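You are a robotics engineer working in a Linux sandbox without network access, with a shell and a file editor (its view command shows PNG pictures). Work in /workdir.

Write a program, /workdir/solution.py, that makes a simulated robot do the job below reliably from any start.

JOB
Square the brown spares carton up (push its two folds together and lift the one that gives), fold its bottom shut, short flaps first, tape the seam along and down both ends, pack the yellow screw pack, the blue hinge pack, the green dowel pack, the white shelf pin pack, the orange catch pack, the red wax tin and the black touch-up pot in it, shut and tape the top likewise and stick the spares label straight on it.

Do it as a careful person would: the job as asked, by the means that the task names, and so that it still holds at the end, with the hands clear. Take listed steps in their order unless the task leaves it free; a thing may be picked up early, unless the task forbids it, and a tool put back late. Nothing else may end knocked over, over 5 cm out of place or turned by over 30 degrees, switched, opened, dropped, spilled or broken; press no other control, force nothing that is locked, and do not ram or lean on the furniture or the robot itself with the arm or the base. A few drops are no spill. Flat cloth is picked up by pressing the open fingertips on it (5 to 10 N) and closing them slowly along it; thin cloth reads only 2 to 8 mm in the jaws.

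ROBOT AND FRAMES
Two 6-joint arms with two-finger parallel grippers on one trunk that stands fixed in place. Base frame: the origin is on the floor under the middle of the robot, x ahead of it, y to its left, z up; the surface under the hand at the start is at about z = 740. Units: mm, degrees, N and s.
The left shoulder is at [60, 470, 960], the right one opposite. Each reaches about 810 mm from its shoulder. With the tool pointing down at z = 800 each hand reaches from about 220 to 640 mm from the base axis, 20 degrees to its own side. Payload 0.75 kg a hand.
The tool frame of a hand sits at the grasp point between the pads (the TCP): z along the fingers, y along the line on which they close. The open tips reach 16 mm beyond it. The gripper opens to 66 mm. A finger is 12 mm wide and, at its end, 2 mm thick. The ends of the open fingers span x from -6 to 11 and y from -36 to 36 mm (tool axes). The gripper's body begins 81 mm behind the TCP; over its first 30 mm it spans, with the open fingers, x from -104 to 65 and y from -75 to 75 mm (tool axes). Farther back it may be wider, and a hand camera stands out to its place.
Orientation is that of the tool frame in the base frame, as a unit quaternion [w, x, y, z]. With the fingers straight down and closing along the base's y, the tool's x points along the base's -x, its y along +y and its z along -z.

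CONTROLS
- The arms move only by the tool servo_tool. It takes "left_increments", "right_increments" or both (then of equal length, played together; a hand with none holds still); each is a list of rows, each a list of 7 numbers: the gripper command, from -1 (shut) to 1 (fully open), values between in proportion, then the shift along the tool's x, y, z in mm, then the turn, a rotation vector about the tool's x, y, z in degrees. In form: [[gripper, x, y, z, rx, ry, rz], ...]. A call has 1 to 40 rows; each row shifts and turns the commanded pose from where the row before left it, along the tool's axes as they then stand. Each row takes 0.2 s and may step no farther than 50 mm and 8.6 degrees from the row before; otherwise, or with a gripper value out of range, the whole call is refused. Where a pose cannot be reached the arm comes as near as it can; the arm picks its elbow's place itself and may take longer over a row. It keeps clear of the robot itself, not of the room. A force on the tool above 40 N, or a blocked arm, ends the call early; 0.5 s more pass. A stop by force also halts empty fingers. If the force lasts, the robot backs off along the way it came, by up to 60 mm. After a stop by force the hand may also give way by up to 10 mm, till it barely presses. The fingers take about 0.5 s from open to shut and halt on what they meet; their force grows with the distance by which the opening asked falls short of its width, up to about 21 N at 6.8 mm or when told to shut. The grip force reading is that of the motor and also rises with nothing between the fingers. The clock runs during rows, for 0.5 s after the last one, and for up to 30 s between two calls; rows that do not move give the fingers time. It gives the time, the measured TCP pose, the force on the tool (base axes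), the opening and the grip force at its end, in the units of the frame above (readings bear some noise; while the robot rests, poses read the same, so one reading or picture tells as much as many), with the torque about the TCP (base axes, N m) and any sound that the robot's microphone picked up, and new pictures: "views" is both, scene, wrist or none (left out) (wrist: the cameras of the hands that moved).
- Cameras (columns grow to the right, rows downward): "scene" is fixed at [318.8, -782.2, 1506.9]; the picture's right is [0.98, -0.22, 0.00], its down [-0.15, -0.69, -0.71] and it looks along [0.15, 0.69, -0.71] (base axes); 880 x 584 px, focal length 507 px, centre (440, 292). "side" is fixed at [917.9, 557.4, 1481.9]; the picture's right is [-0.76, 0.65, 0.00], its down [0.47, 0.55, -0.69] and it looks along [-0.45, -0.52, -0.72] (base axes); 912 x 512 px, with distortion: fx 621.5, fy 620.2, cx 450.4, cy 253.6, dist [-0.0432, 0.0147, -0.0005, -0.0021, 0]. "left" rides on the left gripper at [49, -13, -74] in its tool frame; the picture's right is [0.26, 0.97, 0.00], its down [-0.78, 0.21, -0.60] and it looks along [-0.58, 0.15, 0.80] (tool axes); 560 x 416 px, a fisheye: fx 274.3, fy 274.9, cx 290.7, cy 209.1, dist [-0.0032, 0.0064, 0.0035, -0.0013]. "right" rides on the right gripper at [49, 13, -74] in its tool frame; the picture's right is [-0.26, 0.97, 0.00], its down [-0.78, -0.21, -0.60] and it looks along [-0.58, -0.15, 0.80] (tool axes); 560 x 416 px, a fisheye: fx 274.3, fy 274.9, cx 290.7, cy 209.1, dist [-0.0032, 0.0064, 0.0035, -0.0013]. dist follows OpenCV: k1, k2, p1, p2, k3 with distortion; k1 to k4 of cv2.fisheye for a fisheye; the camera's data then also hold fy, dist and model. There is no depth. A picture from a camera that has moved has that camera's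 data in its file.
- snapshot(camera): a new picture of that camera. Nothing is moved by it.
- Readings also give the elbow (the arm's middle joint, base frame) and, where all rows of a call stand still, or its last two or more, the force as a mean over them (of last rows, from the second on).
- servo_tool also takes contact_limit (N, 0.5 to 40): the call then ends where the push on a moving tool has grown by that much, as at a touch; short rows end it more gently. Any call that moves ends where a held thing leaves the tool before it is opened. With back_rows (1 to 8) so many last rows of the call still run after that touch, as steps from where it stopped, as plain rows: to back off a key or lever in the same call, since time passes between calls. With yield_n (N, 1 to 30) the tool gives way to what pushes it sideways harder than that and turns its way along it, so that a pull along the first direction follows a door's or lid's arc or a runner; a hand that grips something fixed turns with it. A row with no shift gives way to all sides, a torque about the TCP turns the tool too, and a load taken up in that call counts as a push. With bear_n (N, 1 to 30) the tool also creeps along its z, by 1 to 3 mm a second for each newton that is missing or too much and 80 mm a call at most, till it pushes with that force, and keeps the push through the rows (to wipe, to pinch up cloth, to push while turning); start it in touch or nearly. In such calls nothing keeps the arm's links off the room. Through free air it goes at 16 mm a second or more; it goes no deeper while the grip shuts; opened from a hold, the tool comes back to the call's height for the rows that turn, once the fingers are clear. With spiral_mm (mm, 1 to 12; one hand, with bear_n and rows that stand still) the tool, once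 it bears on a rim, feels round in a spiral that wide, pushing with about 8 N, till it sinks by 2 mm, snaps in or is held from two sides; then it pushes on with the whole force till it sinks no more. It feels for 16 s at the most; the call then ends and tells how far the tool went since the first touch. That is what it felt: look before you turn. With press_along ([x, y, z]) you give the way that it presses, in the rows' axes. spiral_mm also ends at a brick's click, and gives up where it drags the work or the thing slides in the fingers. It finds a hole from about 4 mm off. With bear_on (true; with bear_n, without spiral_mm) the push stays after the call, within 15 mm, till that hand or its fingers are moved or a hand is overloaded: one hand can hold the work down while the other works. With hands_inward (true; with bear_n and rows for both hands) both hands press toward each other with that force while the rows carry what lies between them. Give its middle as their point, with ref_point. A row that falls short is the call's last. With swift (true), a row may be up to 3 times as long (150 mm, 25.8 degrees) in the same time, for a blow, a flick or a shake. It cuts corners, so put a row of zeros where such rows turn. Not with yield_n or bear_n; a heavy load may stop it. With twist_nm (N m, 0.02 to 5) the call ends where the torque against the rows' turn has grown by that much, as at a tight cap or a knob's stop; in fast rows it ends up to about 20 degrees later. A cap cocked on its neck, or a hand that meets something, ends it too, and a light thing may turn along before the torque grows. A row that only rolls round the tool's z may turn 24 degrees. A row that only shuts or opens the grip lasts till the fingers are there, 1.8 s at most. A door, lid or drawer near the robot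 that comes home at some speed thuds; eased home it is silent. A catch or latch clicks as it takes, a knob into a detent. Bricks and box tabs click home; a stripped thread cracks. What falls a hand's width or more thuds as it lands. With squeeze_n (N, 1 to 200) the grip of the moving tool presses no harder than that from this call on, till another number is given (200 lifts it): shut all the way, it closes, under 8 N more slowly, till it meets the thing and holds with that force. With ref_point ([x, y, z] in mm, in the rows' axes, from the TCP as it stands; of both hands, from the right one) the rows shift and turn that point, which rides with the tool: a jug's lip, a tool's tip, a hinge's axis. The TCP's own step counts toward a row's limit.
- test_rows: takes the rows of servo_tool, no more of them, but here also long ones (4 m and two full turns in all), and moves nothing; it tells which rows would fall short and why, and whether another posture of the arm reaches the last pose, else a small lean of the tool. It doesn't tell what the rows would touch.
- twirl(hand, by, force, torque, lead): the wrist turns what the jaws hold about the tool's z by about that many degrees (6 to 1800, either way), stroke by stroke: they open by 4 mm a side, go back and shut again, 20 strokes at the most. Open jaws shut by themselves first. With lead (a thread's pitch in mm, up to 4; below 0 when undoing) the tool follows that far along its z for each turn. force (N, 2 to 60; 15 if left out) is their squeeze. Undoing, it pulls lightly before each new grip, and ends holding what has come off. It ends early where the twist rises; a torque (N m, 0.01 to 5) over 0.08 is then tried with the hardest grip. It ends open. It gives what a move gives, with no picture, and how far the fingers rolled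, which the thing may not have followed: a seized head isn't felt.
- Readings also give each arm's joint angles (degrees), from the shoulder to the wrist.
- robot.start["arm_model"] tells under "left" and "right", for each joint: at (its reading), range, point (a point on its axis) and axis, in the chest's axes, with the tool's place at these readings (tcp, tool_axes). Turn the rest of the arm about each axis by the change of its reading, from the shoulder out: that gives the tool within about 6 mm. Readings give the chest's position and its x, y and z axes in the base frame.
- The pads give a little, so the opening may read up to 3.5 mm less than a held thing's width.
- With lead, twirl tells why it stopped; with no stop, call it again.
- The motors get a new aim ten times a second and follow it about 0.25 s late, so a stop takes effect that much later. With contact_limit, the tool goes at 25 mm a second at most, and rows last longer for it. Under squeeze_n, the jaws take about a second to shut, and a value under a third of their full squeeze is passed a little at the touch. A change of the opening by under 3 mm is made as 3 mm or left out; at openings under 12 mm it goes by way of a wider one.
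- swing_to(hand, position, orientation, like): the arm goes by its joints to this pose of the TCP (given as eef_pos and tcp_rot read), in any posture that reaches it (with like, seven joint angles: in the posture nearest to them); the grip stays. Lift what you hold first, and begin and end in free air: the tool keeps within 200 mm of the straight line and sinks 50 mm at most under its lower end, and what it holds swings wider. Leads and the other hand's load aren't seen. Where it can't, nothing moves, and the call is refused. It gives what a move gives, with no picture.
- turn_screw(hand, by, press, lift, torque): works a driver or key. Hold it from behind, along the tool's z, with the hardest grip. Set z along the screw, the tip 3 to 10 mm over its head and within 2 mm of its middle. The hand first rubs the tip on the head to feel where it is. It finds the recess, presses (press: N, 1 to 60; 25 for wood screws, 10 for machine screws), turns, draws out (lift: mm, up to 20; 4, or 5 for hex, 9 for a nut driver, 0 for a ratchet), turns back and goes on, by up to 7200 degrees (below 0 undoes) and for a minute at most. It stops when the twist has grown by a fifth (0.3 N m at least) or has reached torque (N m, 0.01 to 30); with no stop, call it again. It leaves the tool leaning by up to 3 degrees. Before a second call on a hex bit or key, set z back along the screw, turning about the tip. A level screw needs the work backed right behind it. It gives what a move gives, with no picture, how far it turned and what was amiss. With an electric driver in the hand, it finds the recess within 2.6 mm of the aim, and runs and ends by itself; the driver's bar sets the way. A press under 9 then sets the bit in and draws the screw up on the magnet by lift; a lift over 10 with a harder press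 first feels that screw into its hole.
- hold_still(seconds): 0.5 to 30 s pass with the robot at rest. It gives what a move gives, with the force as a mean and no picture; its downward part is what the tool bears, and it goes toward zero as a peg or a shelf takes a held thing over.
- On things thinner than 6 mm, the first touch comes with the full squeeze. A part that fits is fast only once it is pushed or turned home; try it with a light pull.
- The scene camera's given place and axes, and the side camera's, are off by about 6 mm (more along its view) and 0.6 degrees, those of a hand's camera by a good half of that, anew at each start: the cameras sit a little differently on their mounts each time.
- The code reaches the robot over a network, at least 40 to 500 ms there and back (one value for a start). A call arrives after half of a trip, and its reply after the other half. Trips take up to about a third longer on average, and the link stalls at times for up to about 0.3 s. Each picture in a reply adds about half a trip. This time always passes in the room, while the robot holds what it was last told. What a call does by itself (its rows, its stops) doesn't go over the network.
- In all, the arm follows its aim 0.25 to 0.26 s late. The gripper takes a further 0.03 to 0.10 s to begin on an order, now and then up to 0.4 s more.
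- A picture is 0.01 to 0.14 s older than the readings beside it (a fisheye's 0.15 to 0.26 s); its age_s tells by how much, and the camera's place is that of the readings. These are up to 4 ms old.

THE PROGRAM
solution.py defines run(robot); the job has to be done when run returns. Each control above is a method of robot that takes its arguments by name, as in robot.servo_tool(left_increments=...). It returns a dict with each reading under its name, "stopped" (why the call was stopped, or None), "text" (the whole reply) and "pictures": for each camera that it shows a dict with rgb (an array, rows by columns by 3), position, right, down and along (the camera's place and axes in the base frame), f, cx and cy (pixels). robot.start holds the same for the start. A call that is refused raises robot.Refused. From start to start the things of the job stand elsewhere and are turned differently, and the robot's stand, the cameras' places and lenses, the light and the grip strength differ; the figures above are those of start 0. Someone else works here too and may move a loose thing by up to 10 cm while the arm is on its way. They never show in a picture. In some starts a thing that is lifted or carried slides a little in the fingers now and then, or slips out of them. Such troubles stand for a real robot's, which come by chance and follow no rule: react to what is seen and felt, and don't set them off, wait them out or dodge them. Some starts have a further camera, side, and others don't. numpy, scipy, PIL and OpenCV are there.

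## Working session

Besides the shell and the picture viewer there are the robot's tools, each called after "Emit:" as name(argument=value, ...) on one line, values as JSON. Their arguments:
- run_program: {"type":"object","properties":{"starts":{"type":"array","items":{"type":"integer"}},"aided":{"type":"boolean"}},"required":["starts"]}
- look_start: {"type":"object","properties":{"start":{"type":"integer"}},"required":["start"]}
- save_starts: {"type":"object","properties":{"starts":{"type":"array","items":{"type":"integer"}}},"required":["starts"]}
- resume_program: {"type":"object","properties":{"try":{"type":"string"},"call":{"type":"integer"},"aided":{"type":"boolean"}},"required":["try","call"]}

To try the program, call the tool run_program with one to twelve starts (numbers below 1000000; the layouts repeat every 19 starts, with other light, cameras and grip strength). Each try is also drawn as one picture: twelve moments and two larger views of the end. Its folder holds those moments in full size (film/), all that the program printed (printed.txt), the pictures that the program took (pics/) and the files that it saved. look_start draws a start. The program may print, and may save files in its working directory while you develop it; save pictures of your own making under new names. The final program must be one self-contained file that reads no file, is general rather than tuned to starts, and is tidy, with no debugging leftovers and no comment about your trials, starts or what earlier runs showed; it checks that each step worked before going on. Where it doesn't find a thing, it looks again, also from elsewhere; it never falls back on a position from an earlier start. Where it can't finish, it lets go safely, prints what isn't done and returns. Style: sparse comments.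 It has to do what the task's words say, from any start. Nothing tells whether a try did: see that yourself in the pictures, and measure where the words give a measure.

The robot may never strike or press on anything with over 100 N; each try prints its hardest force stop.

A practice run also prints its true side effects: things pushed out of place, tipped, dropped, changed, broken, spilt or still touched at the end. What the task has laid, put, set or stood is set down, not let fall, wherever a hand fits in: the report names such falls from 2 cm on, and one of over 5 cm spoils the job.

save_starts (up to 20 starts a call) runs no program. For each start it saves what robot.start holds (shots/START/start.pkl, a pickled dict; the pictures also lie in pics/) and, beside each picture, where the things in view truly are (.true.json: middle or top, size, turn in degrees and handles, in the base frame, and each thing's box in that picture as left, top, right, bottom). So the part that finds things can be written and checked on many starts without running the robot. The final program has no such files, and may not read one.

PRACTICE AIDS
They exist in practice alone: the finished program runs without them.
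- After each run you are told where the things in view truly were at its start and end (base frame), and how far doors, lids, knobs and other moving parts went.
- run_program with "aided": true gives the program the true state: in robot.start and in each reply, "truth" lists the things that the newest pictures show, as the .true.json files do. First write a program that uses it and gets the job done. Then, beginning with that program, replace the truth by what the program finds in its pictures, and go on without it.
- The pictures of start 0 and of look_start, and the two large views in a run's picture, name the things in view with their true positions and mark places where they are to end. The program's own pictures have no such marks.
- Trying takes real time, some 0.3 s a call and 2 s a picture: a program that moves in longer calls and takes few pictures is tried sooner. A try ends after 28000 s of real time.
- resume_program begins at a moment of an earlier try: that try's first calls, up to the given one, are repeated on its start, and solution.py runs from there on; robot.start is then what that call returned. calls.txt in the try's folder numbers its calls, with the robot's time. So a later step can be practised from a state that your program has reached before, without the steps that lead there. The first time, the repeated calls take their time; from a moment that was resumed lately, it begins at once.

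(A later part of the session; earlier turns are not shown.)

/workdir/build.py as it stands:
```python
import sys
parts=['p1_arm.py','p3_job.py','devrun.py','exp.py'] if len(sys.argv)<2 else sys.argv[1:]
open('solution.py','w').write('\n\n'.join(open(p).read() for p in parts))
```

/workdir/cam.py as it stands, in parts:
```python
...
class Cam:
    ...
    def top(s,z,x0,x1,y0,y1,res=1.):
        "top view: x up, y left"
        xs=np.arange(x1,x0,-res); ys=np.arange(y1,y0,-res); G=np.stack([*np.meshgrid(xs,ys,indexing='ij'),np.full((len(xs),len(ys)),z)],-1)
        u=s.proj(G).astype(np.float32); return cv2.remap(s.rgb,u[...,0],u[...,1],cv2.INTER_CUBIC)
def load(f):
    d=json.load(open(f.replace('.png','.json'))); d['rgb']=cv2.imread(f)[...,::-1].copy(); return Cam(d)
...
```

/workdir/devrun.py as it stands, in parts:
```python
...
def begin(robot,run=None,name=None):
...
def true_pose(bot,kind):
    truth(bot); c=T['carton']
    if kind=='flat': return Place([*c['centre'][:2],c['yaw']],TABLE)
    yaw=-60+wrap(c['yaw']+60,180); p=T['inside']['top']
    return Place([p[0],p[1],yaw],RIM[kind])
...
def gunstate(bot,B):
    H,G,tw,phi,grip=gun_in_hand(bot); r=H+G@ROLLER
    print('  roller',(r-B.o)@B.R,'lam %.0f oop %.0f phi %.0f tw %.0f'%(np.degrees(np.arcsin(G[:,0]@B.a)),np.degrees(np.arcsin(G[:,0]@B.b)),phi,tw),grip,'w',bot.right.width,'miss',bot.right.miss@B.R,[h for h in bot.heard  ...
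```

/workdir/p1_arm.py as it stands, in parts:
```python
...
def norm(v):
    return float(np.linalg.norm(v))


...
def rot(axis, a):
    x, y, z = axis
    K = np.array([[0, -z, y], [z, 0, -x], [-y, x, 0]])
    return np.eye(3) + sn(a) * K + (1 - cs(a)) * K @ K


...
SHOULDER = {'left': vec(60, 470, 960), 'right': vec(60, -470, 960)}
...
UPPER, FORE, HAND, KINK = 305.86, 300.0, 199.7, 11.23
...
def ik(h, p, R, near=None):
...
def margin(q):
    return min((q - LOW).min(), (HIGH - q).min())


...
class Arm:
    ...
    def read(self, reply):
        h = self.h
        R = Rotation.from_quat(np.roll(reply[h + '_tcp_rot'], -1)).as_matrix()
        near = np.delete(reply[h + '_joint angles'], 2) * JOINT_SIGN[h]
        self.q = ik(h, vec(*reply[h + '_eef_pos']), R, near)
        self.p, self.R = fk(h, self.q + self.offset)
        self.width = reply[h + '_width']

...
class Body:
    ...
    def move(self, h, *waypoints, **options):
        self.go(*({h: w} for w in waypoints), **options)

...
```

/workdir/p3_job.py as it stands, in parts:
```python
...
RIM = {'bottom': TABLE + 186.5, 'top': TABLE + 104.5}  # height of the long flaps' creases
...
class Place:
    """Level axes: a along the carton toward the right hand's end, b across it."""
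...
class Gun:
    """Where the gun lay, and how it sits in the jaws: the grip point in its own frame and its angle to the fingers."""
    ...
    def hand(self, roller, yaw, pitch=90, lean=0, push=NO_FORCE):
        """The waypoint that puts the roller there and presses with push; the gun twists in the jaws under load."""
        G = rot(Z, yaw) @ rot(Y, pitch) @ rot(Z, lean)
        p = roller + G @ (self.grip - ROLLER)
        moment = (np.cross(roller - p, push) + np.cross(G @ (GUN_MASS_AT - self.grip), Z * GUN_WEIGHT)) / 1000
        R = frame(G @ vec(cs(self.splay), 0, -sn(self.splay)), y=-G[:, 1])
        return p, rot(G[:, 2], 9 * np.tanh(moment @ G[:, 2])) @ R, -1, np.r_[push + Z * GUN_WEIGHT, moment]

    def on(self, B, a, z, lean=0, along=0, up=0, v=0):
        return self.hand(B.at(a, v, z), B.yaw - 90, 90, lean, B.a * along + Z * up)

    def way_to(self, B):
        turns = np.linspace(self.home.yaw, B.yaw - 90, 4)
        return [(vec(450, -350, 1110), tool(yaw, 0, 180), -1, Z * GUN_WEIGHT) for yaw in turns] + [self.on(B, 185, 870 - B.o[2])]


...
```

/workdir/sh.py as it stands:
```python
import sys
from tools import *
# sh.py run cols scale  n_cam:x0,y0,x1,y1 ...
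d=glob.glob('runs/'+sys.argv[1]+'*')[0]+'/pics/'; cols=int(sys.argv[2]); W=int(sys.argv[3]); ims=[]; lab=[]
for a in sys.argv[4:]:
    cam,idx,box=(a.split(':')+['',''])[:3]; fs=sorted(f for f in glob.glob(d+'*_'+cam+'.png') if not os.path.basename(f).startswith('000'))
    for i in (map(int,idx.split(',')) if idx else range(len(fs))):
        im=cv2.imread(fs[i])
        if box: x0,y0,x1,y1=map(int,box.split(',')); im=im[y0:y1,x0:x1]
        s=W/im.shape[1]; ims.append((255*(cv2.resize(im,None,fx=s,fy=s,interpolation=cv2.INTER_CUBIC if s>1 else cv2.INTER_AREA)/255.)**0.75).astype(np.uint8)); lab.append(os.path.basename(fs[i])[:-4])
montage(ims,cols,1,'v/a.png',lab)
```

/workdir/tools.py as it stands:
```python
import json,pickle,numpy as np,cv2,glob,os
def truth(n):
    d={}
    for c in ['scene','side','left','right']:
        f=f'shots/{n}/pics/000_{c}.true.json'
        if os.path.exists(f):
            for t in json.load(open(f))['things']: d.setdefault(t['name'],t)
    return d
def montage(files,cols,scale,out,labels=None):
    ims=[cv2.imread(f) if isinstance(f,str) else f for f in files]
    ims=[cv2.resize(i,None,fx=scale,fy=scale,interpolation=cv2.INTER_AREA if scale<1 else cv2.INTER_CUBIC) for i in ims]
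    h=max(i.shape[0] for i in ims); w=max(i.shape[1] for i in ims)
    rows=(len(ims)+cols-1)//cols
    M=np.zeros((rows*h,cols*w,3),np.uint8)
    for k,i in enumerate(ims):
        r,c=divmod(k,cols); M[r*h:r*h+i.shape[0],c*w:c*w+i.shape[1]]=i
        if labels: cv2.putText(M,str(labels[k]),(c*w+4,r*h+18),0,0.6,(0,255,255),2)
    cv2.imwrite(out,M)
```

Emit:
resume_program(try="runs/042_start0", call=88, aided=true)

```text
start 0: the program crashed; ended at 412 s after 94 calls; force stops 0; side effects: sp gun is still touched; sp carton back bottom is still touched; sp carton front bottom is still touched; picture: runs/043_start0/film.png
truly, at the start (base frame, mm): brown spares carton middle [405.0, 20.0, 742.0], turned -95.0 degrees; yellow screw pack middle [386.0, 237.0, 766.0], turned -67.0 degrees; brown spares carton inside top [361.0, 23.0, 828.0], turned -95.0 degrees; blue hinge pack middle [354.0, 331.0, 762.0], turned -74.0 degrees; green dowel pack middle [462.0, 262.0, 769.0], turned -76.0 degrees; white shelf pin pack middle [430.0, 357.0, 764.0], turned -65.0 degrees; orange catch pack middle [538.0, 287.0, 763.0], turned -69.0 degrees; red wax tin middle [511.0, 384.0, 761.0], turned -71.0 degrees; black touch-up pot middle [612.0, 317.0, 769.0], turned -71.0 degrees; spares label middle [436.0, -502.0, 824.0], turned -90.0 degrees; brown spares carton back bottom flap middle [297.0, -141.0, 752.0], turned to 0.0 degrees (shut 90.0, open 0.0); brown spares carton back wall middle [390.0, -150.0, 752.0], turned to 178.0 degrees (shut 90.0, open 0.0); brown spares carton front bottom flap middle [312.0, 28.0, 742.0], turned to 0.0 degrees (shut 90.0, open 0.0); brown spares carton right bottom flap middle [297.0, -177.0, 745.0], turned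 to -0.0 degrees (shut 90.0, open 0.0); brown spares carton left bottom flap middle [319.0, 62.0, 749.0], turned to 0.0 degrees (shut 90.0, open 0.0); brown spares carton right wall middle [387.0, -185.0, 745.0], turned to 2.0 degrees (shut 90.0, open 0.0)
truly, at the end (base frame, mm): brown spares carton middle [322.0, -198.0, 876.0], turned -32.0 degrees; yellow screw pack middle [387.0, 241.0, 766.0], turned -68.0 degrees; brown spares carton inside top [367.0, -124.0, 921.0], turned -32.0 degrees; blue hinge pack middle [354.0, 332.0, 762.0], turned -75.0 degrees; green dowel pack middle [462.0, 262.0, 769.0], turned -77.0 degrees; white shelf pin pack middle [430.0, 357.0, 764.0], turned -66.0 degrees; orange catch pack middle [538.0, 287.0, 763.0], turned -70.0 degrees; red wax tin middle [511.0, 384.0, 761.0], turned -72.0 degrees; black touch-up pot middle [612.0, 318.0, 769.0], turned -72.0 degrees; spares label middle [436.0, -502.0, 824.0], turned -90.0 degrees; brown spares carton left bottom flap middle [301.0, -83.0, 923.0], turned to 90.0 degrees (shut 90.0, open 0.0); brown spares carton left wall middle [264.0, -60.0, 876.0], turned to 89.7 degrees (shut 90.0, open 0.0); brown spares carton front bottom flap middle [344.0, -161.0, 927.0], turned to 90.3 degrees (shut 90.0, open 0.0); brown spares carton back bottom flap middle [391.0, -88.0, 927.0], turned to 90.3 degrees (shut 90.0, open 0.0); red carton tape gun middle [539.0, -190.0, 994.0], turned 33.0 degrees; brown spares carton back wall middle [414.0, -51.0, 876.0], turned to 90.3 degrees (shut 90.0, open 0.0)
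truly, parts that move: brown spares carton back bottom flap turns from 90 (shut) to 0 (open) degrees: 0 at the start, 0 to 90.3 on the way, 90.3 at the end; brown spares carton back wall turns from 90 (shut) to 0 (open) degrees: 178 at the start, 90.2 to 178 on the way, 90.3 at the end; brown spares carton front bottom flap turns from 90 (shut) to 0 (open) degrees: 0 at the start, 0 to 90.3 on the way, 90.3 at the end; brown spares carton right bottom flap turns from 90 (shut) to 0 (open) degrees: -0 at the start, -0 to 90 on the way, 90 at the end; brown spares carton left bottom flap turns from 90 (shut) to 0 (open) degrees: 0 at the start, 0 to 90 on the way, 90 at the end; brown spares carton right wall turns from 90 (shut) to 0 (open) degrees: 2 at the start, 2 to 2 on the way, 2 at the end; brown spares carton left wall turns from 90 (shut) to 0 (open) degrees: 89.8 at the start, 89.7 to 89.8 on the way, 89.7 at the end
 [138.1 -37.3 -86. ] lam 1 oop -1 phi 18 tw 2 [ -2.6   2.3 -12.4] w 21.9 miss [1.9 0.3 0.1] []
[]
  roller [137.6 -37.1 -27.3] lam 2 oop -0 phi 18 tw 3 [ -2.    2.8 -12.2] w 22.1 miss [-0.1 -1.5  4.6] []
F 1.5
  roller [135.9 -35.5 -86.9] lam 1 oop 0 phi 18 tw 3 [ -3.5   2.  -12.4] w 22.2 miss [ 2.3 -0.3  0. ] []
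[]
  roller [138.2 -32.4 -30.5] lam 2 oop 1 phi 17 tw 5 [ -3.5   3.3 -12.4] w 22.4 miss [-0.4 -1.6  3.4] []
F 2
  roller [135.8 -29.4 -85.3] lam 2 oop 1 phi 17 tw 5 [ -4.7   2.7 -12.3] w 22.6 miss [-0.7 -0.   3.6] []
[]
  roller [137.  -27.3 -32.5] lam 3 oop 2 phi 16 tw 6 [ -5.3   3.  -12.7] w 22.7 miss [-1.9  0.6  3.4] []
F 2.5
  roller [136.3 -24.5 -87.4] lam 3 oop 3 phi 16 tw 6 [ -6.7   3.6 -12.1] w 22.9 miss [-0.7 -0.6  3.9] []
[]
  roller [136.1 -22.7 -33.2] lam 2 oop 3 phi 15 tw 6 [ -7.1   3.1 -13.4] w 23.0 miss [-0.6 -0.3  4.5] []
F 3
  roller [138.2 -21.6 -89.3] lam 3 oop 4 phi 15 tw 7 [ -9.3   3.4 -12.9] w 23.0 miss [ 1.  -1.   4.7] []
[]
  roller [135.7 -20.7 -34.9] lam 2 oop 4 phi 14 tw 6 [ -9.2   3.3 -13.4] w 23.0 miss [ 2.6 -0.9  4.7] []
F 3.5
  roller [137.1 -18.7 -90. ] lam 2 oop 4 phi 14 tw 7 [-11.3   2.6 -12.2] w 23.0 miss [ 2.6 -1.4  5.7] []
[]
  roller [137.7 -19.1 -36. ] lam 2 oop 4 phi 14 tw 7 [-11.1   3.6 -12.5] w 23.2 miss [ 4.2 -2.   5.6] []
F 4
  roller [136.7  49.6 -91.4] lam 2 oop 5 phi 13 tw 7 [-14.5   2.3 -12.8] w 23.4 miss [ 5.5 -2.8  7.2] []
Traceback (most recent call last):
  File "solution.py", line 578, in run
    roll((137-3*f,z,0,-f,0,v)); hit.append((z,[h for h in bot.heard if h])); bot.heard=[]
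    ~~~~^^^^^^^^^^^^^^^^^^^^^^
  File "solution.py", line 572, in roll
    bot.move('right', *(gun.on(B, *s) for s in spots), step=step, turn=3, hold=2, **k)
    ~~~~~~~~^^^^^^^^^^^^^^^^^^^^^^^^^^^^^^^^^^^^^^^^^^^^^^^^^^^^^^^^^^^^^^^^^^^^^^^^^^
  File "solution.py", line 254, in move
    self.go(*({h: w} for w in waypoints), **options)
    ~~~~~~~^^^^^^^^^^^^^^^^^^^^^^^^^^^^^^^^^^^^^^^^^
  File "solution.py", line 233, in go
    plans = {h: self.arm[h].plan(*way.get(h, ())) for h in rows}
                ~~~~~~~~~~~~~~~~^^^^^^^^^^^^^^^^^
  File "solution.py", line 185, in plan
    raise Stuck(f'the {self.h} hand cannot reach {np.round(p)}')
<run_path>.Stuck: the right hand cannot reach [ 523. -171. 1102.]
```

```bash
cd /workdir; head -5 runs/043_start0/printed.txt; python sh.py 043 4 380 scene:1,2,6,10,11,12,13:400,230,560,400
```

```text
F 1
  roller [138.1 -37.3 -86. ] lam 1 oop -1 phi 18 tw 2 [ -2.6   2.3 -12.4] w 21.9 miss [1.9 0.3 0.1] []
[]
  roller [137.6 -37.1 -27.3] lam 2 oop -0 phi 18 tw 3 [ -2.    2.8 -12.2] w 22.1 miss [-0.1 -1.5  4.6] []
F 1.5
```

View /workdir/v/a.png

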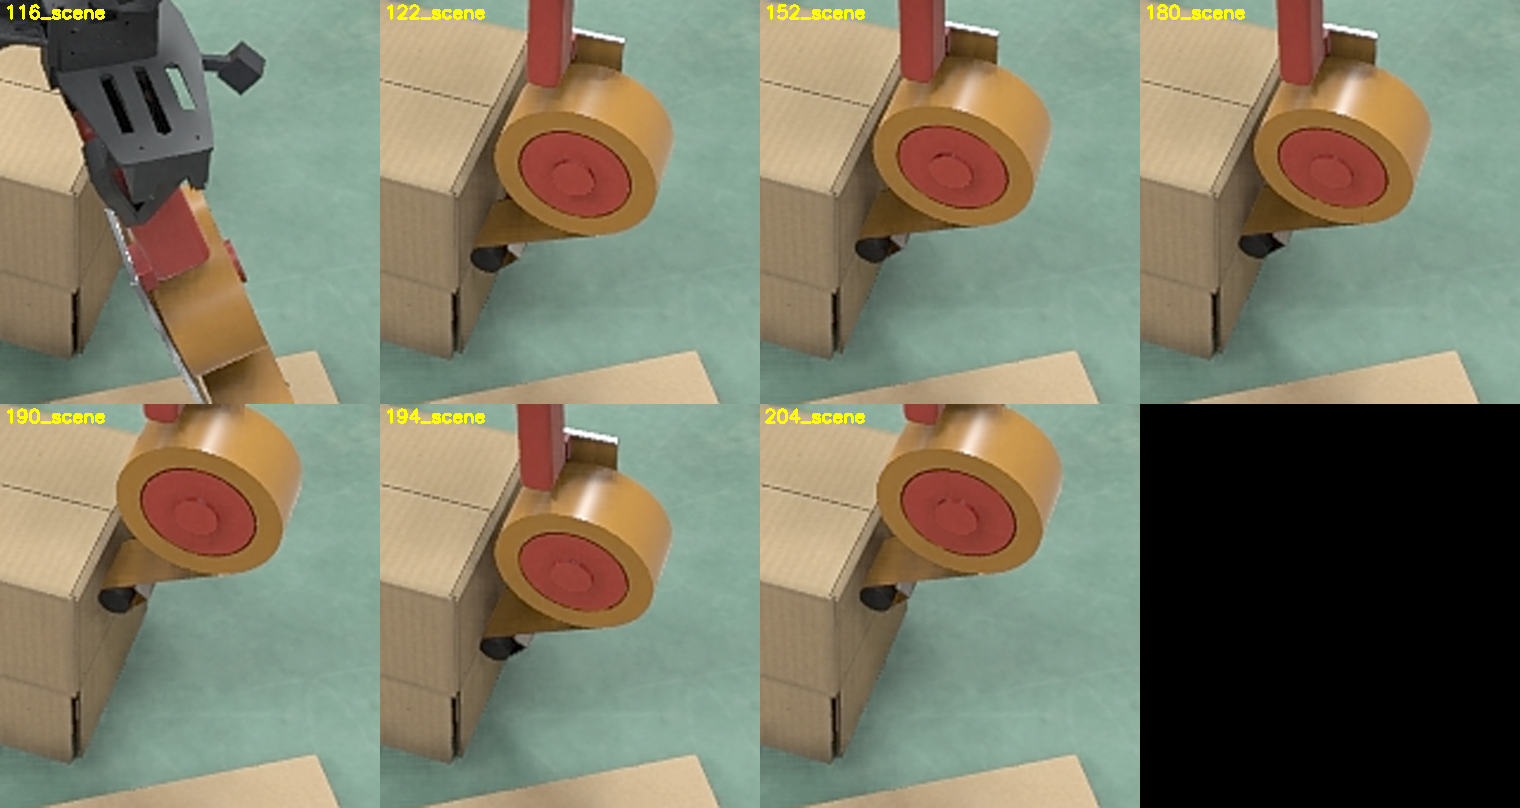

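```bash
cd /workdir; cat > exp.py <<'E'
def run(robot):
    bot=begin(robot,'042','gun')
    B=true_pose(bot,'bottom'); G=Place([345,-384,2],778)
    gun=Gun(G,[-2,0,-12],18)
    bot.move('right', *gun.way_to(B), step=20, turn=5)
    def roll(*spots, step=5, **k):
        bot.move('right', *(gun.on(B, *s) for s in spots), step=step, turn=3, hold=2, **k)
    for f,v in ((1,0),(1.5,0),(2,-4),(2.5,-7),(3,-10),(3.5,-12),(4,-15)):
        roll((160,-85,0,0,0,v),step=10); roll((138,-85,0,0,0,v),(137-3*f,-85,0,-f,0,v)); print('F',f); gunstate(bot,B)
        hit=[]
        for z in range(-73,-20,12):
            roll((137-3*f,z,0,-f,0,v)); hit.append((z,[h for h in bot.heard if h])); bot.heard=[]
        print([h for h in hit if h[1]]); gunstate(bot,B)
        if any(h[1] for h in hit):
            roll((165,-30,0,0,0,v),step=10); gunstate(bot,B); break
        roll((160,-31,0,0,0,v),step=10)
E
python build.py
```

```text
(no output)
```

Emit:
resume_program(try="runs/042_start0", call=88, aided=true)

```text
start 0: the program crashed; ended at 273 s after 13 calls; force stops 0; side effects: sp gun is still touched; sp carton back bottom is still touched; sp carton front bottom is still touched; picture: runs/044_start0/film.png
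truly, at the start (base frame, mm): brown spares carton middle [405.0, 20.0, 742.0], turned -95.0 degrees; yellow screw pack middle [386.0, 237.0, 766.0], turned -67.0 degrees; brown spares carton inside top [361.0, 23.0, 828.0], turned -95.0 degrees; blue hinge pack middle [354.0, 331.0, 762.0], turned -74.0 degrees; green dowel pack middle [462.0, 262.0, 769.0], turned -76.0 degrees; white shelf pin pack middle [430.0, 357.0, 764.0], turned -65.0 degrees; orange catch pack middle [538.0, 287.0, 763.0], turned -69.0 degrees; red wax tin middle [511.0, 384.0, 761.0], turned -71.0 degrees; black touch-up pot middle [612.0, 317.0, 769.0], turned -71.0 degrees; spares label middle [436.0, -502.0, 824.0], turned -90.0 degrees; brown spares carton back bottom flap middle [297.0, -141.0, 752.0], turned to 0.0 degrees (shut 90.0, open 0.0); brown spares carton back wall middle [390.0, -150.0, 752.0], turned to 178.0 degrees (shut 90.0, open 0.0); brown spares carton front bottom flap middle [312.0, 28.0, 742.0], turned to 0.0 degrees (shut 90.0, open 0.0); brown spares carton right bottom flap middle [297.0, -177.0, 745.0], turned to -0.0 degrees (shut 90.0, open 0.0); brown spares carton left bottom flap middle [319.0, 62.0, 749.0], turned to 0.0 degrees (shut 90.0, open 0.0); brown spares carton right wall middle [387.0, -185.0, 745.0], turned to 2.0 degrees (shut 90.0, open 0.0)
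truly, at the end (base frame, mm): brown spares carton middle [322.0, -198.0, 876.0], turned -32.0 degrees; yellow screw pack middle [387.0, 241.0, 766.0], turned -68.0 degrees; brown spares carton inside top [368.0, -124.0, 921.0], turned -32.0 degrees; blue hinge pack middle [354.0, 332.0, 762.0], turned -75.0 degrees; green dowel pack middle [462.0, 262.0, 769.0], turned -77.0 degrees; white shelf pin pack middle [430.0, 357.0, 764.0], turned -66.0 degrees; orange catch pack middle [538.0, 287.0, 763.0], turned -70.0 degrees; red wax tin middle [511.0, 384.0, 761.0], turned -72.0 degrees; black touch-up pot middle [612.0, 318.0, 769.0], turned -72.0 degrees; spares label middle [436.0, -502.0, 824.0], turned -90.0 degrees; brown spares carton left bottom flap middle [301.0, -83.0, 923.0], turned to 90.0 degrees (shut 90.0, open 0.0); brown spares carton left wall middle [264.0, -60.0, 876.0], turned to 89.8 degrees (shut 90.0, open 0.0); brown spares carton front bottom flap middle [345.0, -161.0, 927.0], turned to 90.3 degrees (shut 90.0, open 0.0); brown spares carton back bottom flap middle [391.0, -87.0, 927.0], turned to 90.3 degrees (shut 90.0, open 0.0); red carton tape gun middle [524.0, -221.0, 1040.0], turned -60.0 degrees; brown spares carton back wall middle [414.0, -51.0, 876.0], turned to 90.2 degrees (shut 90.0, open 0.0)
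truly, parts that move: brown spares carton back bottom flap turns from 90 (shut) to 0 (open) degrees: 0 at the start, 0 to 90.3 on the way, 90.3 at the end; brown spares carton back wall turns from 90 (shut) to 0 (open) degrees: 178 at the start, 90.2 to 178 on the way, 90.2 at the end; brown spares carton front bottom flap turns from 90 (shut) to 0 (open) degrees: 0 at the start, 0 to 90.3 on the way, 90.3 at the end; brown spares carton right bottom flap turns from 90 (shut) to 0 (open) degrees: -0 at the start, -0 to -0 on the way, -0 at the end; brown spares carton left bottom flap turns from 90 (shut) to 0 (open) degrees: 0 at the start, 0 to 90 on the way, 90 at the end; brown spares carton right wall turns from 90 (shut) to 0 (open) degrees: 2 at the start, 2 to 2 on the way, 2 at the end; brown spares carton left wall turns from 90 (shut) to 0 (open) degrees: 89.8 at the start, 89.8 to 89.8 on the way, 89.8 at the end
F 1
  roller [136.2  -3.1 -85.8] lam 1 oop -1 phi 19 tw 1 [ -2.7   1.2 -12.7] w 22.1 miss [1.  1.1 0. ] []
[]
  roller [136.5  -1.1 -28.8] lam 1 oop -1 phi 19 tw 2 [ -3.1   1.7 -12.2] w 22.1 miss [ 1.9  2.  -2.6] []
Traceback (most recent call last):
  File "solution.py", line 581, in run
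    roll((160,-31,0,0,0,v),step=10)
    ~~~~^^^^^^^^^^^^^^^^^^^^^^^^^^^
  File "solution.py", line 572, in roll
    bot.move('right', *(gun.on(B, *s) for s in spots), step=step, turn=3, hold=2, **k)
    ~~~~~~~~^^^^^^^^^^^^^^^^^^^^^^^^^^^^^^^^^^^^^^^^^^^^^^^^^^^^^^^^^^^^^^^^^^^^^^^^^^
  File "solution.py", line 254, in move
    self.go(*({h: w} for w in waypoints), **options)
    ~~~~~~~^^^^^^^^^^^^^^^^^^^^^^^^^^^^^^^^^^^^^^^^^
  File "solution.py", line 233, in go
    plans = {h: self.arm[h].plan(*way.get(h, ())) for h in rows}
                ~~~~~~~~~~~~~~~~^^^^^^^^^^^^^^^^^
  File "solution.py", line 185, in plan
    raise Stuck(f'the {self.h} hand cannot reach {np.round(p)}')
<run_path>.Stuck: the right hand cannot reach [ 536. -215. 1132.]
```

```bash
cd /workdir; sed -i 's/roll((160,-31,0,0,0,v),step=10)/roll((150,-45,2,0,0,v),step=10)/; s/roll((165,-30,0,0,0,v),step=10)/roll((150,-25,5,0,0,v),step=10)/; s/range(-73,-20,12)/range(-73,-30,12)/' exp.py; python build.py
```

```text
(no output)
```

Emit:
resume_program(try="runs/042_start0", call=88, aided=true)

```text
start 0: the program ran to its end; ended at 320 s after 41 calls; force stops 0; side effects: sp gun is still touched; sp carton back bottom is still touched; sp carton front bottom is still touched; picture: runs/045_start0/film.png
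truly, at the start (base frame, mm): brown spares carton middle [405.0, 20.0, 742.0], turned -95.0 degrees; yellow screw pack middle [386.0, 237.0, 766.0], turned -67.0 degrees; brown spares carton inside top [361.0, 23.0, 828.0], turned -95.0 degrees; blue hinge pack middle [354.0, 331.0, 762.0], turned -74.0 degrees; green dowel pack middle [462.0, 262.0, 769.0], turned -76.0 degrees; white shelf pin pack middle [430.0, 357.0, 764.0], turned -65.0 degrees; orange catch pack middle [538.0, 287.0, 763.0], turned -69.0 degrees; red wax tin middle [511.0, 384.0, 761.0], turned -71.0 degrees; black touch-up pot middle [612.0, 317.0, 769.0], turned -71.0 degrees; spares label middle [436.0, -502.0, 824.0], turned -90.0 degrees; brown spares carton back bottom flap middle [297.0, -141.0, 752.0], turned to 0.0 degrees (shut 90.0, open 0.0); brown spares carton back wall middle [390.0, -150.0, 752.0], turned to 178.0 degrees (shut 90.0, open 0.0); brown spares carton front bottom flap middle [312.0, 28.0, 742.0], turned to 0.0 degrees (shut 90.0, open 0.0); brown spares carton right bottom flap middle [297.0, -177.0, 745.0], turned to -0.0 degrees (shut 90.0, open 0.0); brown spares carton left bottom flap middle [319.0, 62.0, 749.0], turned to 0.0 degrees (shut 90.0, open 0.0); brown spares carton right wall middle [387.0, -185.0, 745.0], turned to 2.0 degrees (shut 90.0, open 0.0)
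truly, at the end (base frame, mm): brown spares carton middle [322.0, -198.0, 876.0], turned -32.0 degrees; yellow screw pack middle [387.0, 241.0, 766.0], turned -68.0 degrees; brown spares carton inside top [368.0, -124.0, 921.0], turned -32.0 degrees; blue hinge pack middle [354.0, 332.0, 762.0], turned -75.0 degrees; green dowel pack middle [462.0, 262.0, 769.0], turned -77.0 degrees; white shelf pin pack middle [430.0, 357.0, 764.0], turned -66.0 degrees; orange catch pack middle [538.0, 287.0, 763.0], turned -70.0 degrees; red wax tin middle [511.0, 384.0, 761.0], turned -72.0 degrees; black touch-up pot middle [612.0, 318.0, 769.0], turned -72.0 degrees; spares label middle [436.0, -502.0, 824.0], turned -90.0 degrees; brown spares carton left bottom flap middle [301.0, -83.0, 923.0], turned to 90.0 degrees (shut 90.0, open 0.0); brown spares carton left wall middle [264.0, -60.0, 876.0], turned to 89.7 degrees (shut 90.0, open 0.0); brown spares carton front bottom flap middle [345.0, -161.0, 927.0], turned to 90.3 degrees (shut 90.0, open 0.0); brown spares carton back bottom flap middle [391.0, -87.0, 927.0], turned to 90.3 degrees (shut 90.0, open 0.0); red carton tape gun middle [528.0, -226.0, 1039.0], turned -7.0 degrees; brown spares carton back wall middle [414.0, -51.0, 876.0], turned to 90.3 degrees (shut 90.0, open 0.0)
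truly, parts that move: brown spares carton back bottom flap turns from 90 (shut) to 0 (open) degrees: 0 at the start, 0 to 90.3 on the way, 90.3 at the end; brown spares carton back wall turns from 90 (shut) to 0 (open) degrees: 178 at the start, 90.2 to 178 on the way, 90.3 at the end; brown spares carton front bottom flap turns from 90 (shut) to 0 (open) degrees: 0 at the start, 0 to 90.3 on the way, 90.3 at the end; brown spares carton right bottom flap turns from 90 (shut) to 0 (open) degrees: -0 at the start, -0 to -0 on the way, -0 at the end; brown spares carton left bottom flap turns from 90 (shut) to 0 (open) degrees: 0 at the start, 0 to 90 on the way, 90 at the end; brown spares carton right wall turns from 90 (shut) to 0 (open) degrees: 2 at the start, 2 to 2 on the way, 2 at the end; brown spares carton left wall turns from 90 (shut) to 0 (open) degrees: 89.8 at the start, 89.7 to 89.8 on the way, 89.7 at the end
F 1
  roller [136.2  -3.1 -85.8] lam 1 oop -1 phi 19 tw 1 [ -2.7   1.2 -12.7] w 22.1 miss [1.  1.1 0. ] []
[]
  roller [136.6  -2.7 -34. ] lam 1 oop -1 phi 19 tw 2 [ -3.    2.2 -12.2] w 22.1 miss [ 0.3 -0.5  4.5] []
F 1.5
  roller [136.   -2.1 -88. ] lam 1 oop -1 phi 18 tw 3 [ -3.2   1.8 -11.8] w 22.2 miss [ 0.8  0.  -1.3] []
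[]
  roller [138.4   2.4 -35.5] lam 2 oop 1 phi 17 tw 4 [ -3.4   2.8 -12.8] w 22.2 miss [-0.8 -0.6  4.2] []
F 2
  roller [137.6   2.4 -85.5] lam 2 oop 2 phi 16 tw 5 [ -4.5   3.  -12.8] w 22.6 miss [-0.7 -0.   3.5] []
[]
  roller [138.5   3.3 -38.7] lam 3 oop 2 phi 16 tw 6 [ -5.4   3.1 -12.9] w 22.7 miss [-2.3 -1.1  3.6] []
F 2.5
  roller [137.6   5.5 -88.6] lam 3 oop 3 phi 15 tw 7 [ -6.4   3.2 -12.8] w 23.0 miss [-2.5  0.7  2.8] []
[(-37, ['rip'])]
  roller [137.5   4.9 -39.5] lam 3 oop 3 phi 15 tw 7 [ -6.6   3.1 -12.8] w 23.0 miss [-2.  -0.2  3.9] []
  roller [156.9   4.8 -33.2] lam 6 oop 3 phi 15 tw 1 [ -7.7   1.7 -12.2] w 21.8 miss [ 2.4  0.7 -1.9] []
```

```bash
cd /workdir
cat tools.py; cat > lay.py <<'E'
from tools import *
from cam import *
ims=[]
for s in range(19):
    c=load(f'shots/{s}/pics/000_scene.png'); res=3.2; x1,y1=760,560
    im=c.top(745,200,x1,-660,y1,res)[...,::-1].copy()
    def box(cx,cy,yaw,a0,a1,b,col):
        R=rot(np.array([0,0,1.]),yaw)[:2,:2]; P=np.array([[a0,-b],[a1,-b],[a1,b],[a0,b]])@R.T+[cx,cy]
        cv2.polylines(im,[np.int32(np.c_[(y1-P[:,1])/res,(x1-P[:,0])/res])],True,col,1)
    box(482,45,-90,-124,296,138,(255,0,0)); box(366,-125,-38,-124,124,89,(0,0,255)); box(385,35,-70,-124,124,89,(0,255,255))
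    ims.append(im)
montage(ims,4,1,'v/a.png',[str(i) for i in range(19)])
E
python lay.py
```

```text
import json,pickle,numpy as np,cv2,glob,os
def truth(n):
    d={}
    for c in ['scene','side','left','right']:
        f=f'shots/{n}/pics/000_{c}.true.json'
        if os.path.exists(f):
            for t in json.load(open(f))['things']: d.setdefault(t['name'],t)
    return d
def montage(files,cols,scale,out,labels=None):
    ims=[cv2.imread(f) if isinstance(f,str) else f for f in files]
    ims=[cv2.resize(i,None,fx=scale,fy=scale,interpolation=cv2.INTER_AREA if scale<1 else cv2.INTER_CUBIC) for i in ims]
    h=max(i.shape[0] for i in ims); w=max(i.shape[1] for i in ims)
    rows=(len(ims)+cols-1)//cols
    M=np.zeros((rows*h,cols*w,3),np.uint8)
    for k,i in enumerate(ims):
        r,c=divmod(k,cols); M[r*h:r*h+i.shape[0],c*w:c*w+i.shape[1]]=i
        if labels: cv2.putText(M,str(labels[k]),(c*w+4,r*h+18),0,0.6,(0,255,255),2)
    cv2.imwrite(out,M)
```

View /workdir/v/a.png

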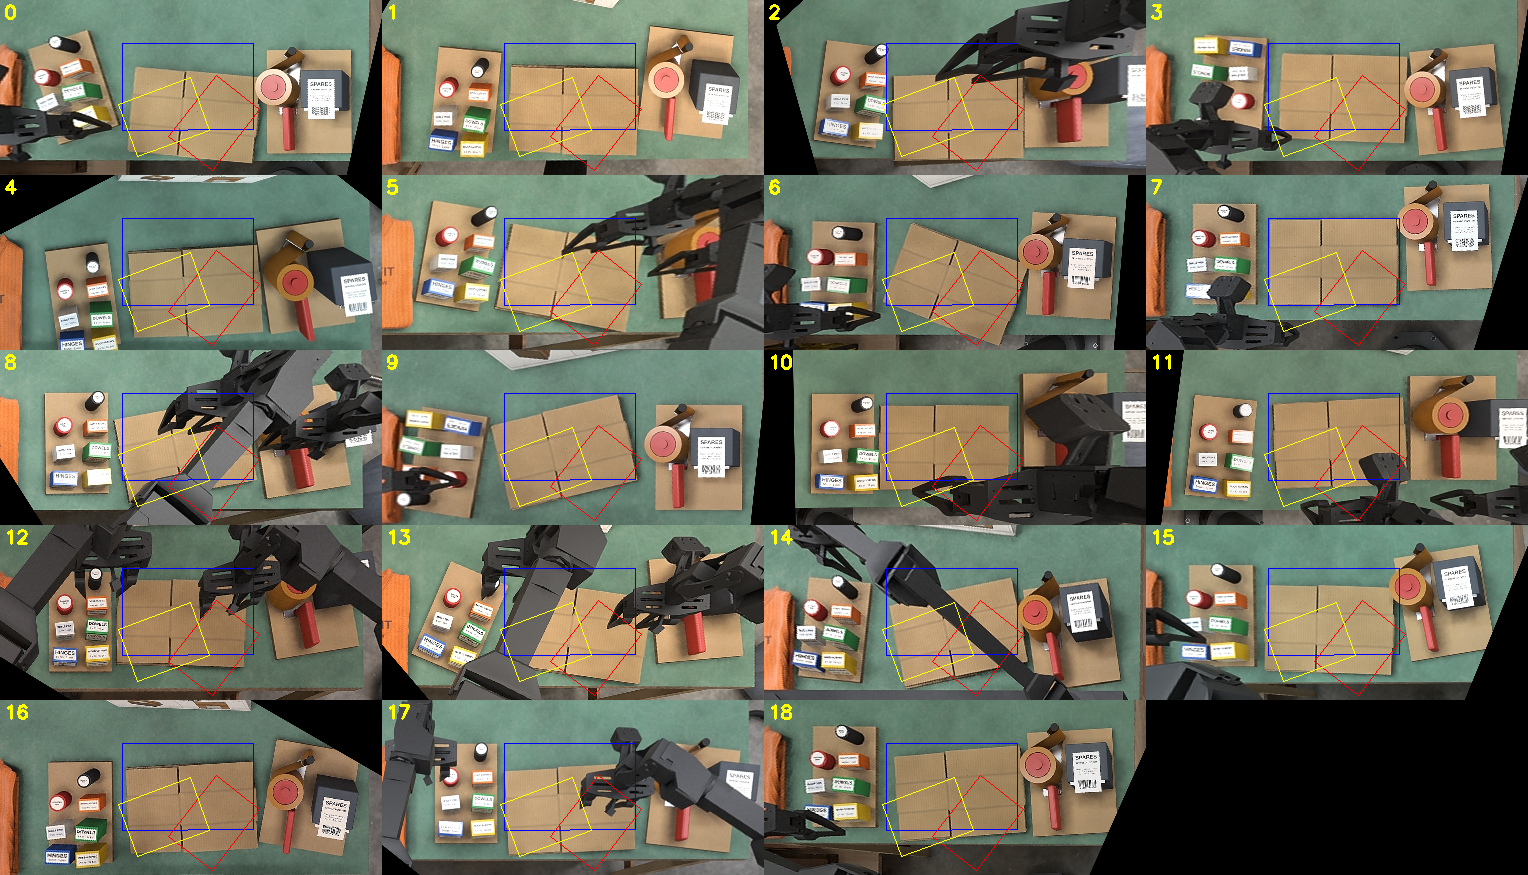

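```bash
cd /workdir; python - <<'E'
s=open('p3_job.py').read()
s=s.replace('''        return p, rot(G[:, 2], 9 * np.tanh(moment @ G[:, 2])) @ R, -1''','''        p = p + G[:, 1] * 2.5 * (push @ G[:, 1])
        return p, rot(G[:, 2], 7.5 * np.tanh(moment @ G[:, 2] / 0.55)) @ R, -1''')
open('p3_job.py','w').write(s)
E
python build.py; cat > d0.py <<'E'
G=Place([345,-384,2],778)
keys=[(160,-75,0),(137,-40,2,-3.3,2),(137,-10,6,-3.3,2),(130,14,8,-3.3,0),(110,14,5,-2.5,-6),(-90,14,55,0,-3),(-120,14,55,-1,-4),(-136,-10,55,4.5,-2.5),(-136,-62,55,4.5,-2.5)]
def ev(pose,show=False):
    out=[]
    for kind in RIM:
      for grip,phi in (([-3,0,-12],14),([-3,0,-12],22),([-15,0,-9],28)):
        B=Place(pose,RIM[kind]); gun=Gun(G,grip,phi); m=[]
        for k in keys:
            w=gun.on(B,*k); q=ik('right',w[0],w[1]); d=norm(w[0]-HAND*w[1][:,2]-SHOULDER['right']); m.append(min(margin(q),(606-d)/1.5 if d>590 else 99))
        if show: print(kind,phi,np.round(m))
        out.append(min(m))
    return min(out)
for cx in (355,365,380):
  for cy in (-100,-115,-130):
    print(cx,cy,[(yaw,round(ev([cx,cy,yaw]))) for yaw in range(-30,-56,-5)])
ev([365,-115,-42],True)
E
python dry.py d0.py
```

```text
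355 -100 [(-30, -18), (-35, -38), (-40, -58), (-45, -77), (-50, -95), (-55, -112)]
355 -115 [(-30, -9), (-35, -29), (-40, -49), (-45, -67), (-50, -85), (-55, -103)]
355 -130 [(-30, -8), (-35, -20), (-40, -39), (-45, -58), (-50, -76), (-55, -93)]
365 -100 [(-30, -17), (-35, -37), (-40, -57), (-45, -76), (-50, -95), (-55, -112)]
365 -115 [(-30, -12), (-35, -28), (-40, -48), (-45, -67), (-50, -85), (-55, -103)]
365 -130 [(-30, -8), (-35, -19), (-40, -38), (-45, -57), (-50, -75), (-55, -93)]
380 -100 [(-30, -23), (-35, -36), (-40, -56), (-45, -75), (-50, -94), (-55, -112)]
380 -115 [(-30, -19), (-35, -26), (-40, -47), (-45, -66), (-50, -85), (-55, -103)]
380 -130 [(-30, -15), (-35, -17), (-40, -37), (-45, -56), (-50, -75), (-55, -93)]
bottom 14 [ 33.  24.   7.  -8.  -8. -39. -52. -55. -46.]
bottom 22 [ 45.  38.  32.  25.  25. -23. -36. -40. -30.]
bottom 28 [ 51.  45.  39.  33.  33. -16. -29. -33. -23.]
top 14 [ 48.  45.  41.  37.  37. -21. -34. -42. -36.]
top 22 [ 53.  55.  53.  50.  49.  -8. -18. -26. -21.]
top 28 [ 57.  59.  60.  57.  56.   2. -11. -19. -13.]
```

```bash
cd /workdir; cat > d0.py <<'E'
G=Place([345,-384,2],778)
keys=[(160,-65,0),(137,-40,2,-3.3,2),(137,-10,4,-3.3,2),(130,14,5,-3.3,0),(110,14,5,-2.5,-6),(-90,14,52,0,-3),(-120,14,52,-1,-4),(-136,-10,52,4.5,-2.5),(-136,-62,52,4.5,-2.5)]
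def ev(pose,show=False):
    out=[]
    for kind in RIM:
      for grip,phi in (([-13,0,-9],27),([-13,0,-9],35)):
        B=Place(pose,RIM[kind]); gun=Gun(G,grip,phi); m=[]
        for k in keys:
            w=gun.on(B,*k); q=ik('right',w[0],w[1]); d=norm(w[0]-HAND*w[1][:,2]-SHOULDER['right']); m.append(min(margin(q),(606-d)/1.5 if d>590 else 99))
        if show: print(kind,phi,np.round(m))
        out.append(min(m))
    return min(out)
for cx in (355,370,385):
  for cy in (-100,-115,-130):
    print(cx,cy,[(yaw,round(ev([cx,cy,yaw]))) for yaw in range(-15,-41,-5)])
ev([365,-120,-27],True)
E
python dry.py d0.py
```

```text
355 -100 [(-15, -15), (-20, -8), (-25, -8), (-30, 5), (-35, -14), (-40, -34)]
355 -115 [(-15, -11), (-20, -8), (-25, 2), (-30, 9), (-35, -8), (-40, -24)]
355 -130 [(-15, -8), (-20, -8), (-25, 6), (-30, 21), (-35, 4), (-40, -15)]
370 -100 [(-15, -22), (-20, -15), (-25, -8), (-30, -8), (-35, -12), (-40, -32)]
370 -115 [(-15, -18), (-20, -11), (-25, -8), (-30, 3), (-35, -8), (-40, -23)]
370 -130 [(-15, -14), (-20, -8), (-25, -8), (-30, 6), (-35, 6), (-40, -13)]
385 -100 [(-15, -28), (-20, -21), (-25, -14), (-30, -8), (-35, -10), (-40, -31)]
385 -115 [(-15, -25), (-20, -18), (-25, -11), (-30, -8), (-35, -8), (-40, -21)]
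385 -130 [(-15, -21), (-20, -14), (-25, -8), (-30, -8), (-35, 6), (-40, -12)]
bottom 27 [27. 25.  8.  2.  8. 30. 27. 24. 29.]
bottom 35 [39. 39. 32. 27. 32. 39. 37. 33. 37.]
top 27 [46. 48. 44. 41. 46. 38. 37. 31. 33.]
top 35 [50. 53. 54. 52. 55. 46. 45. 39. 37.]
```

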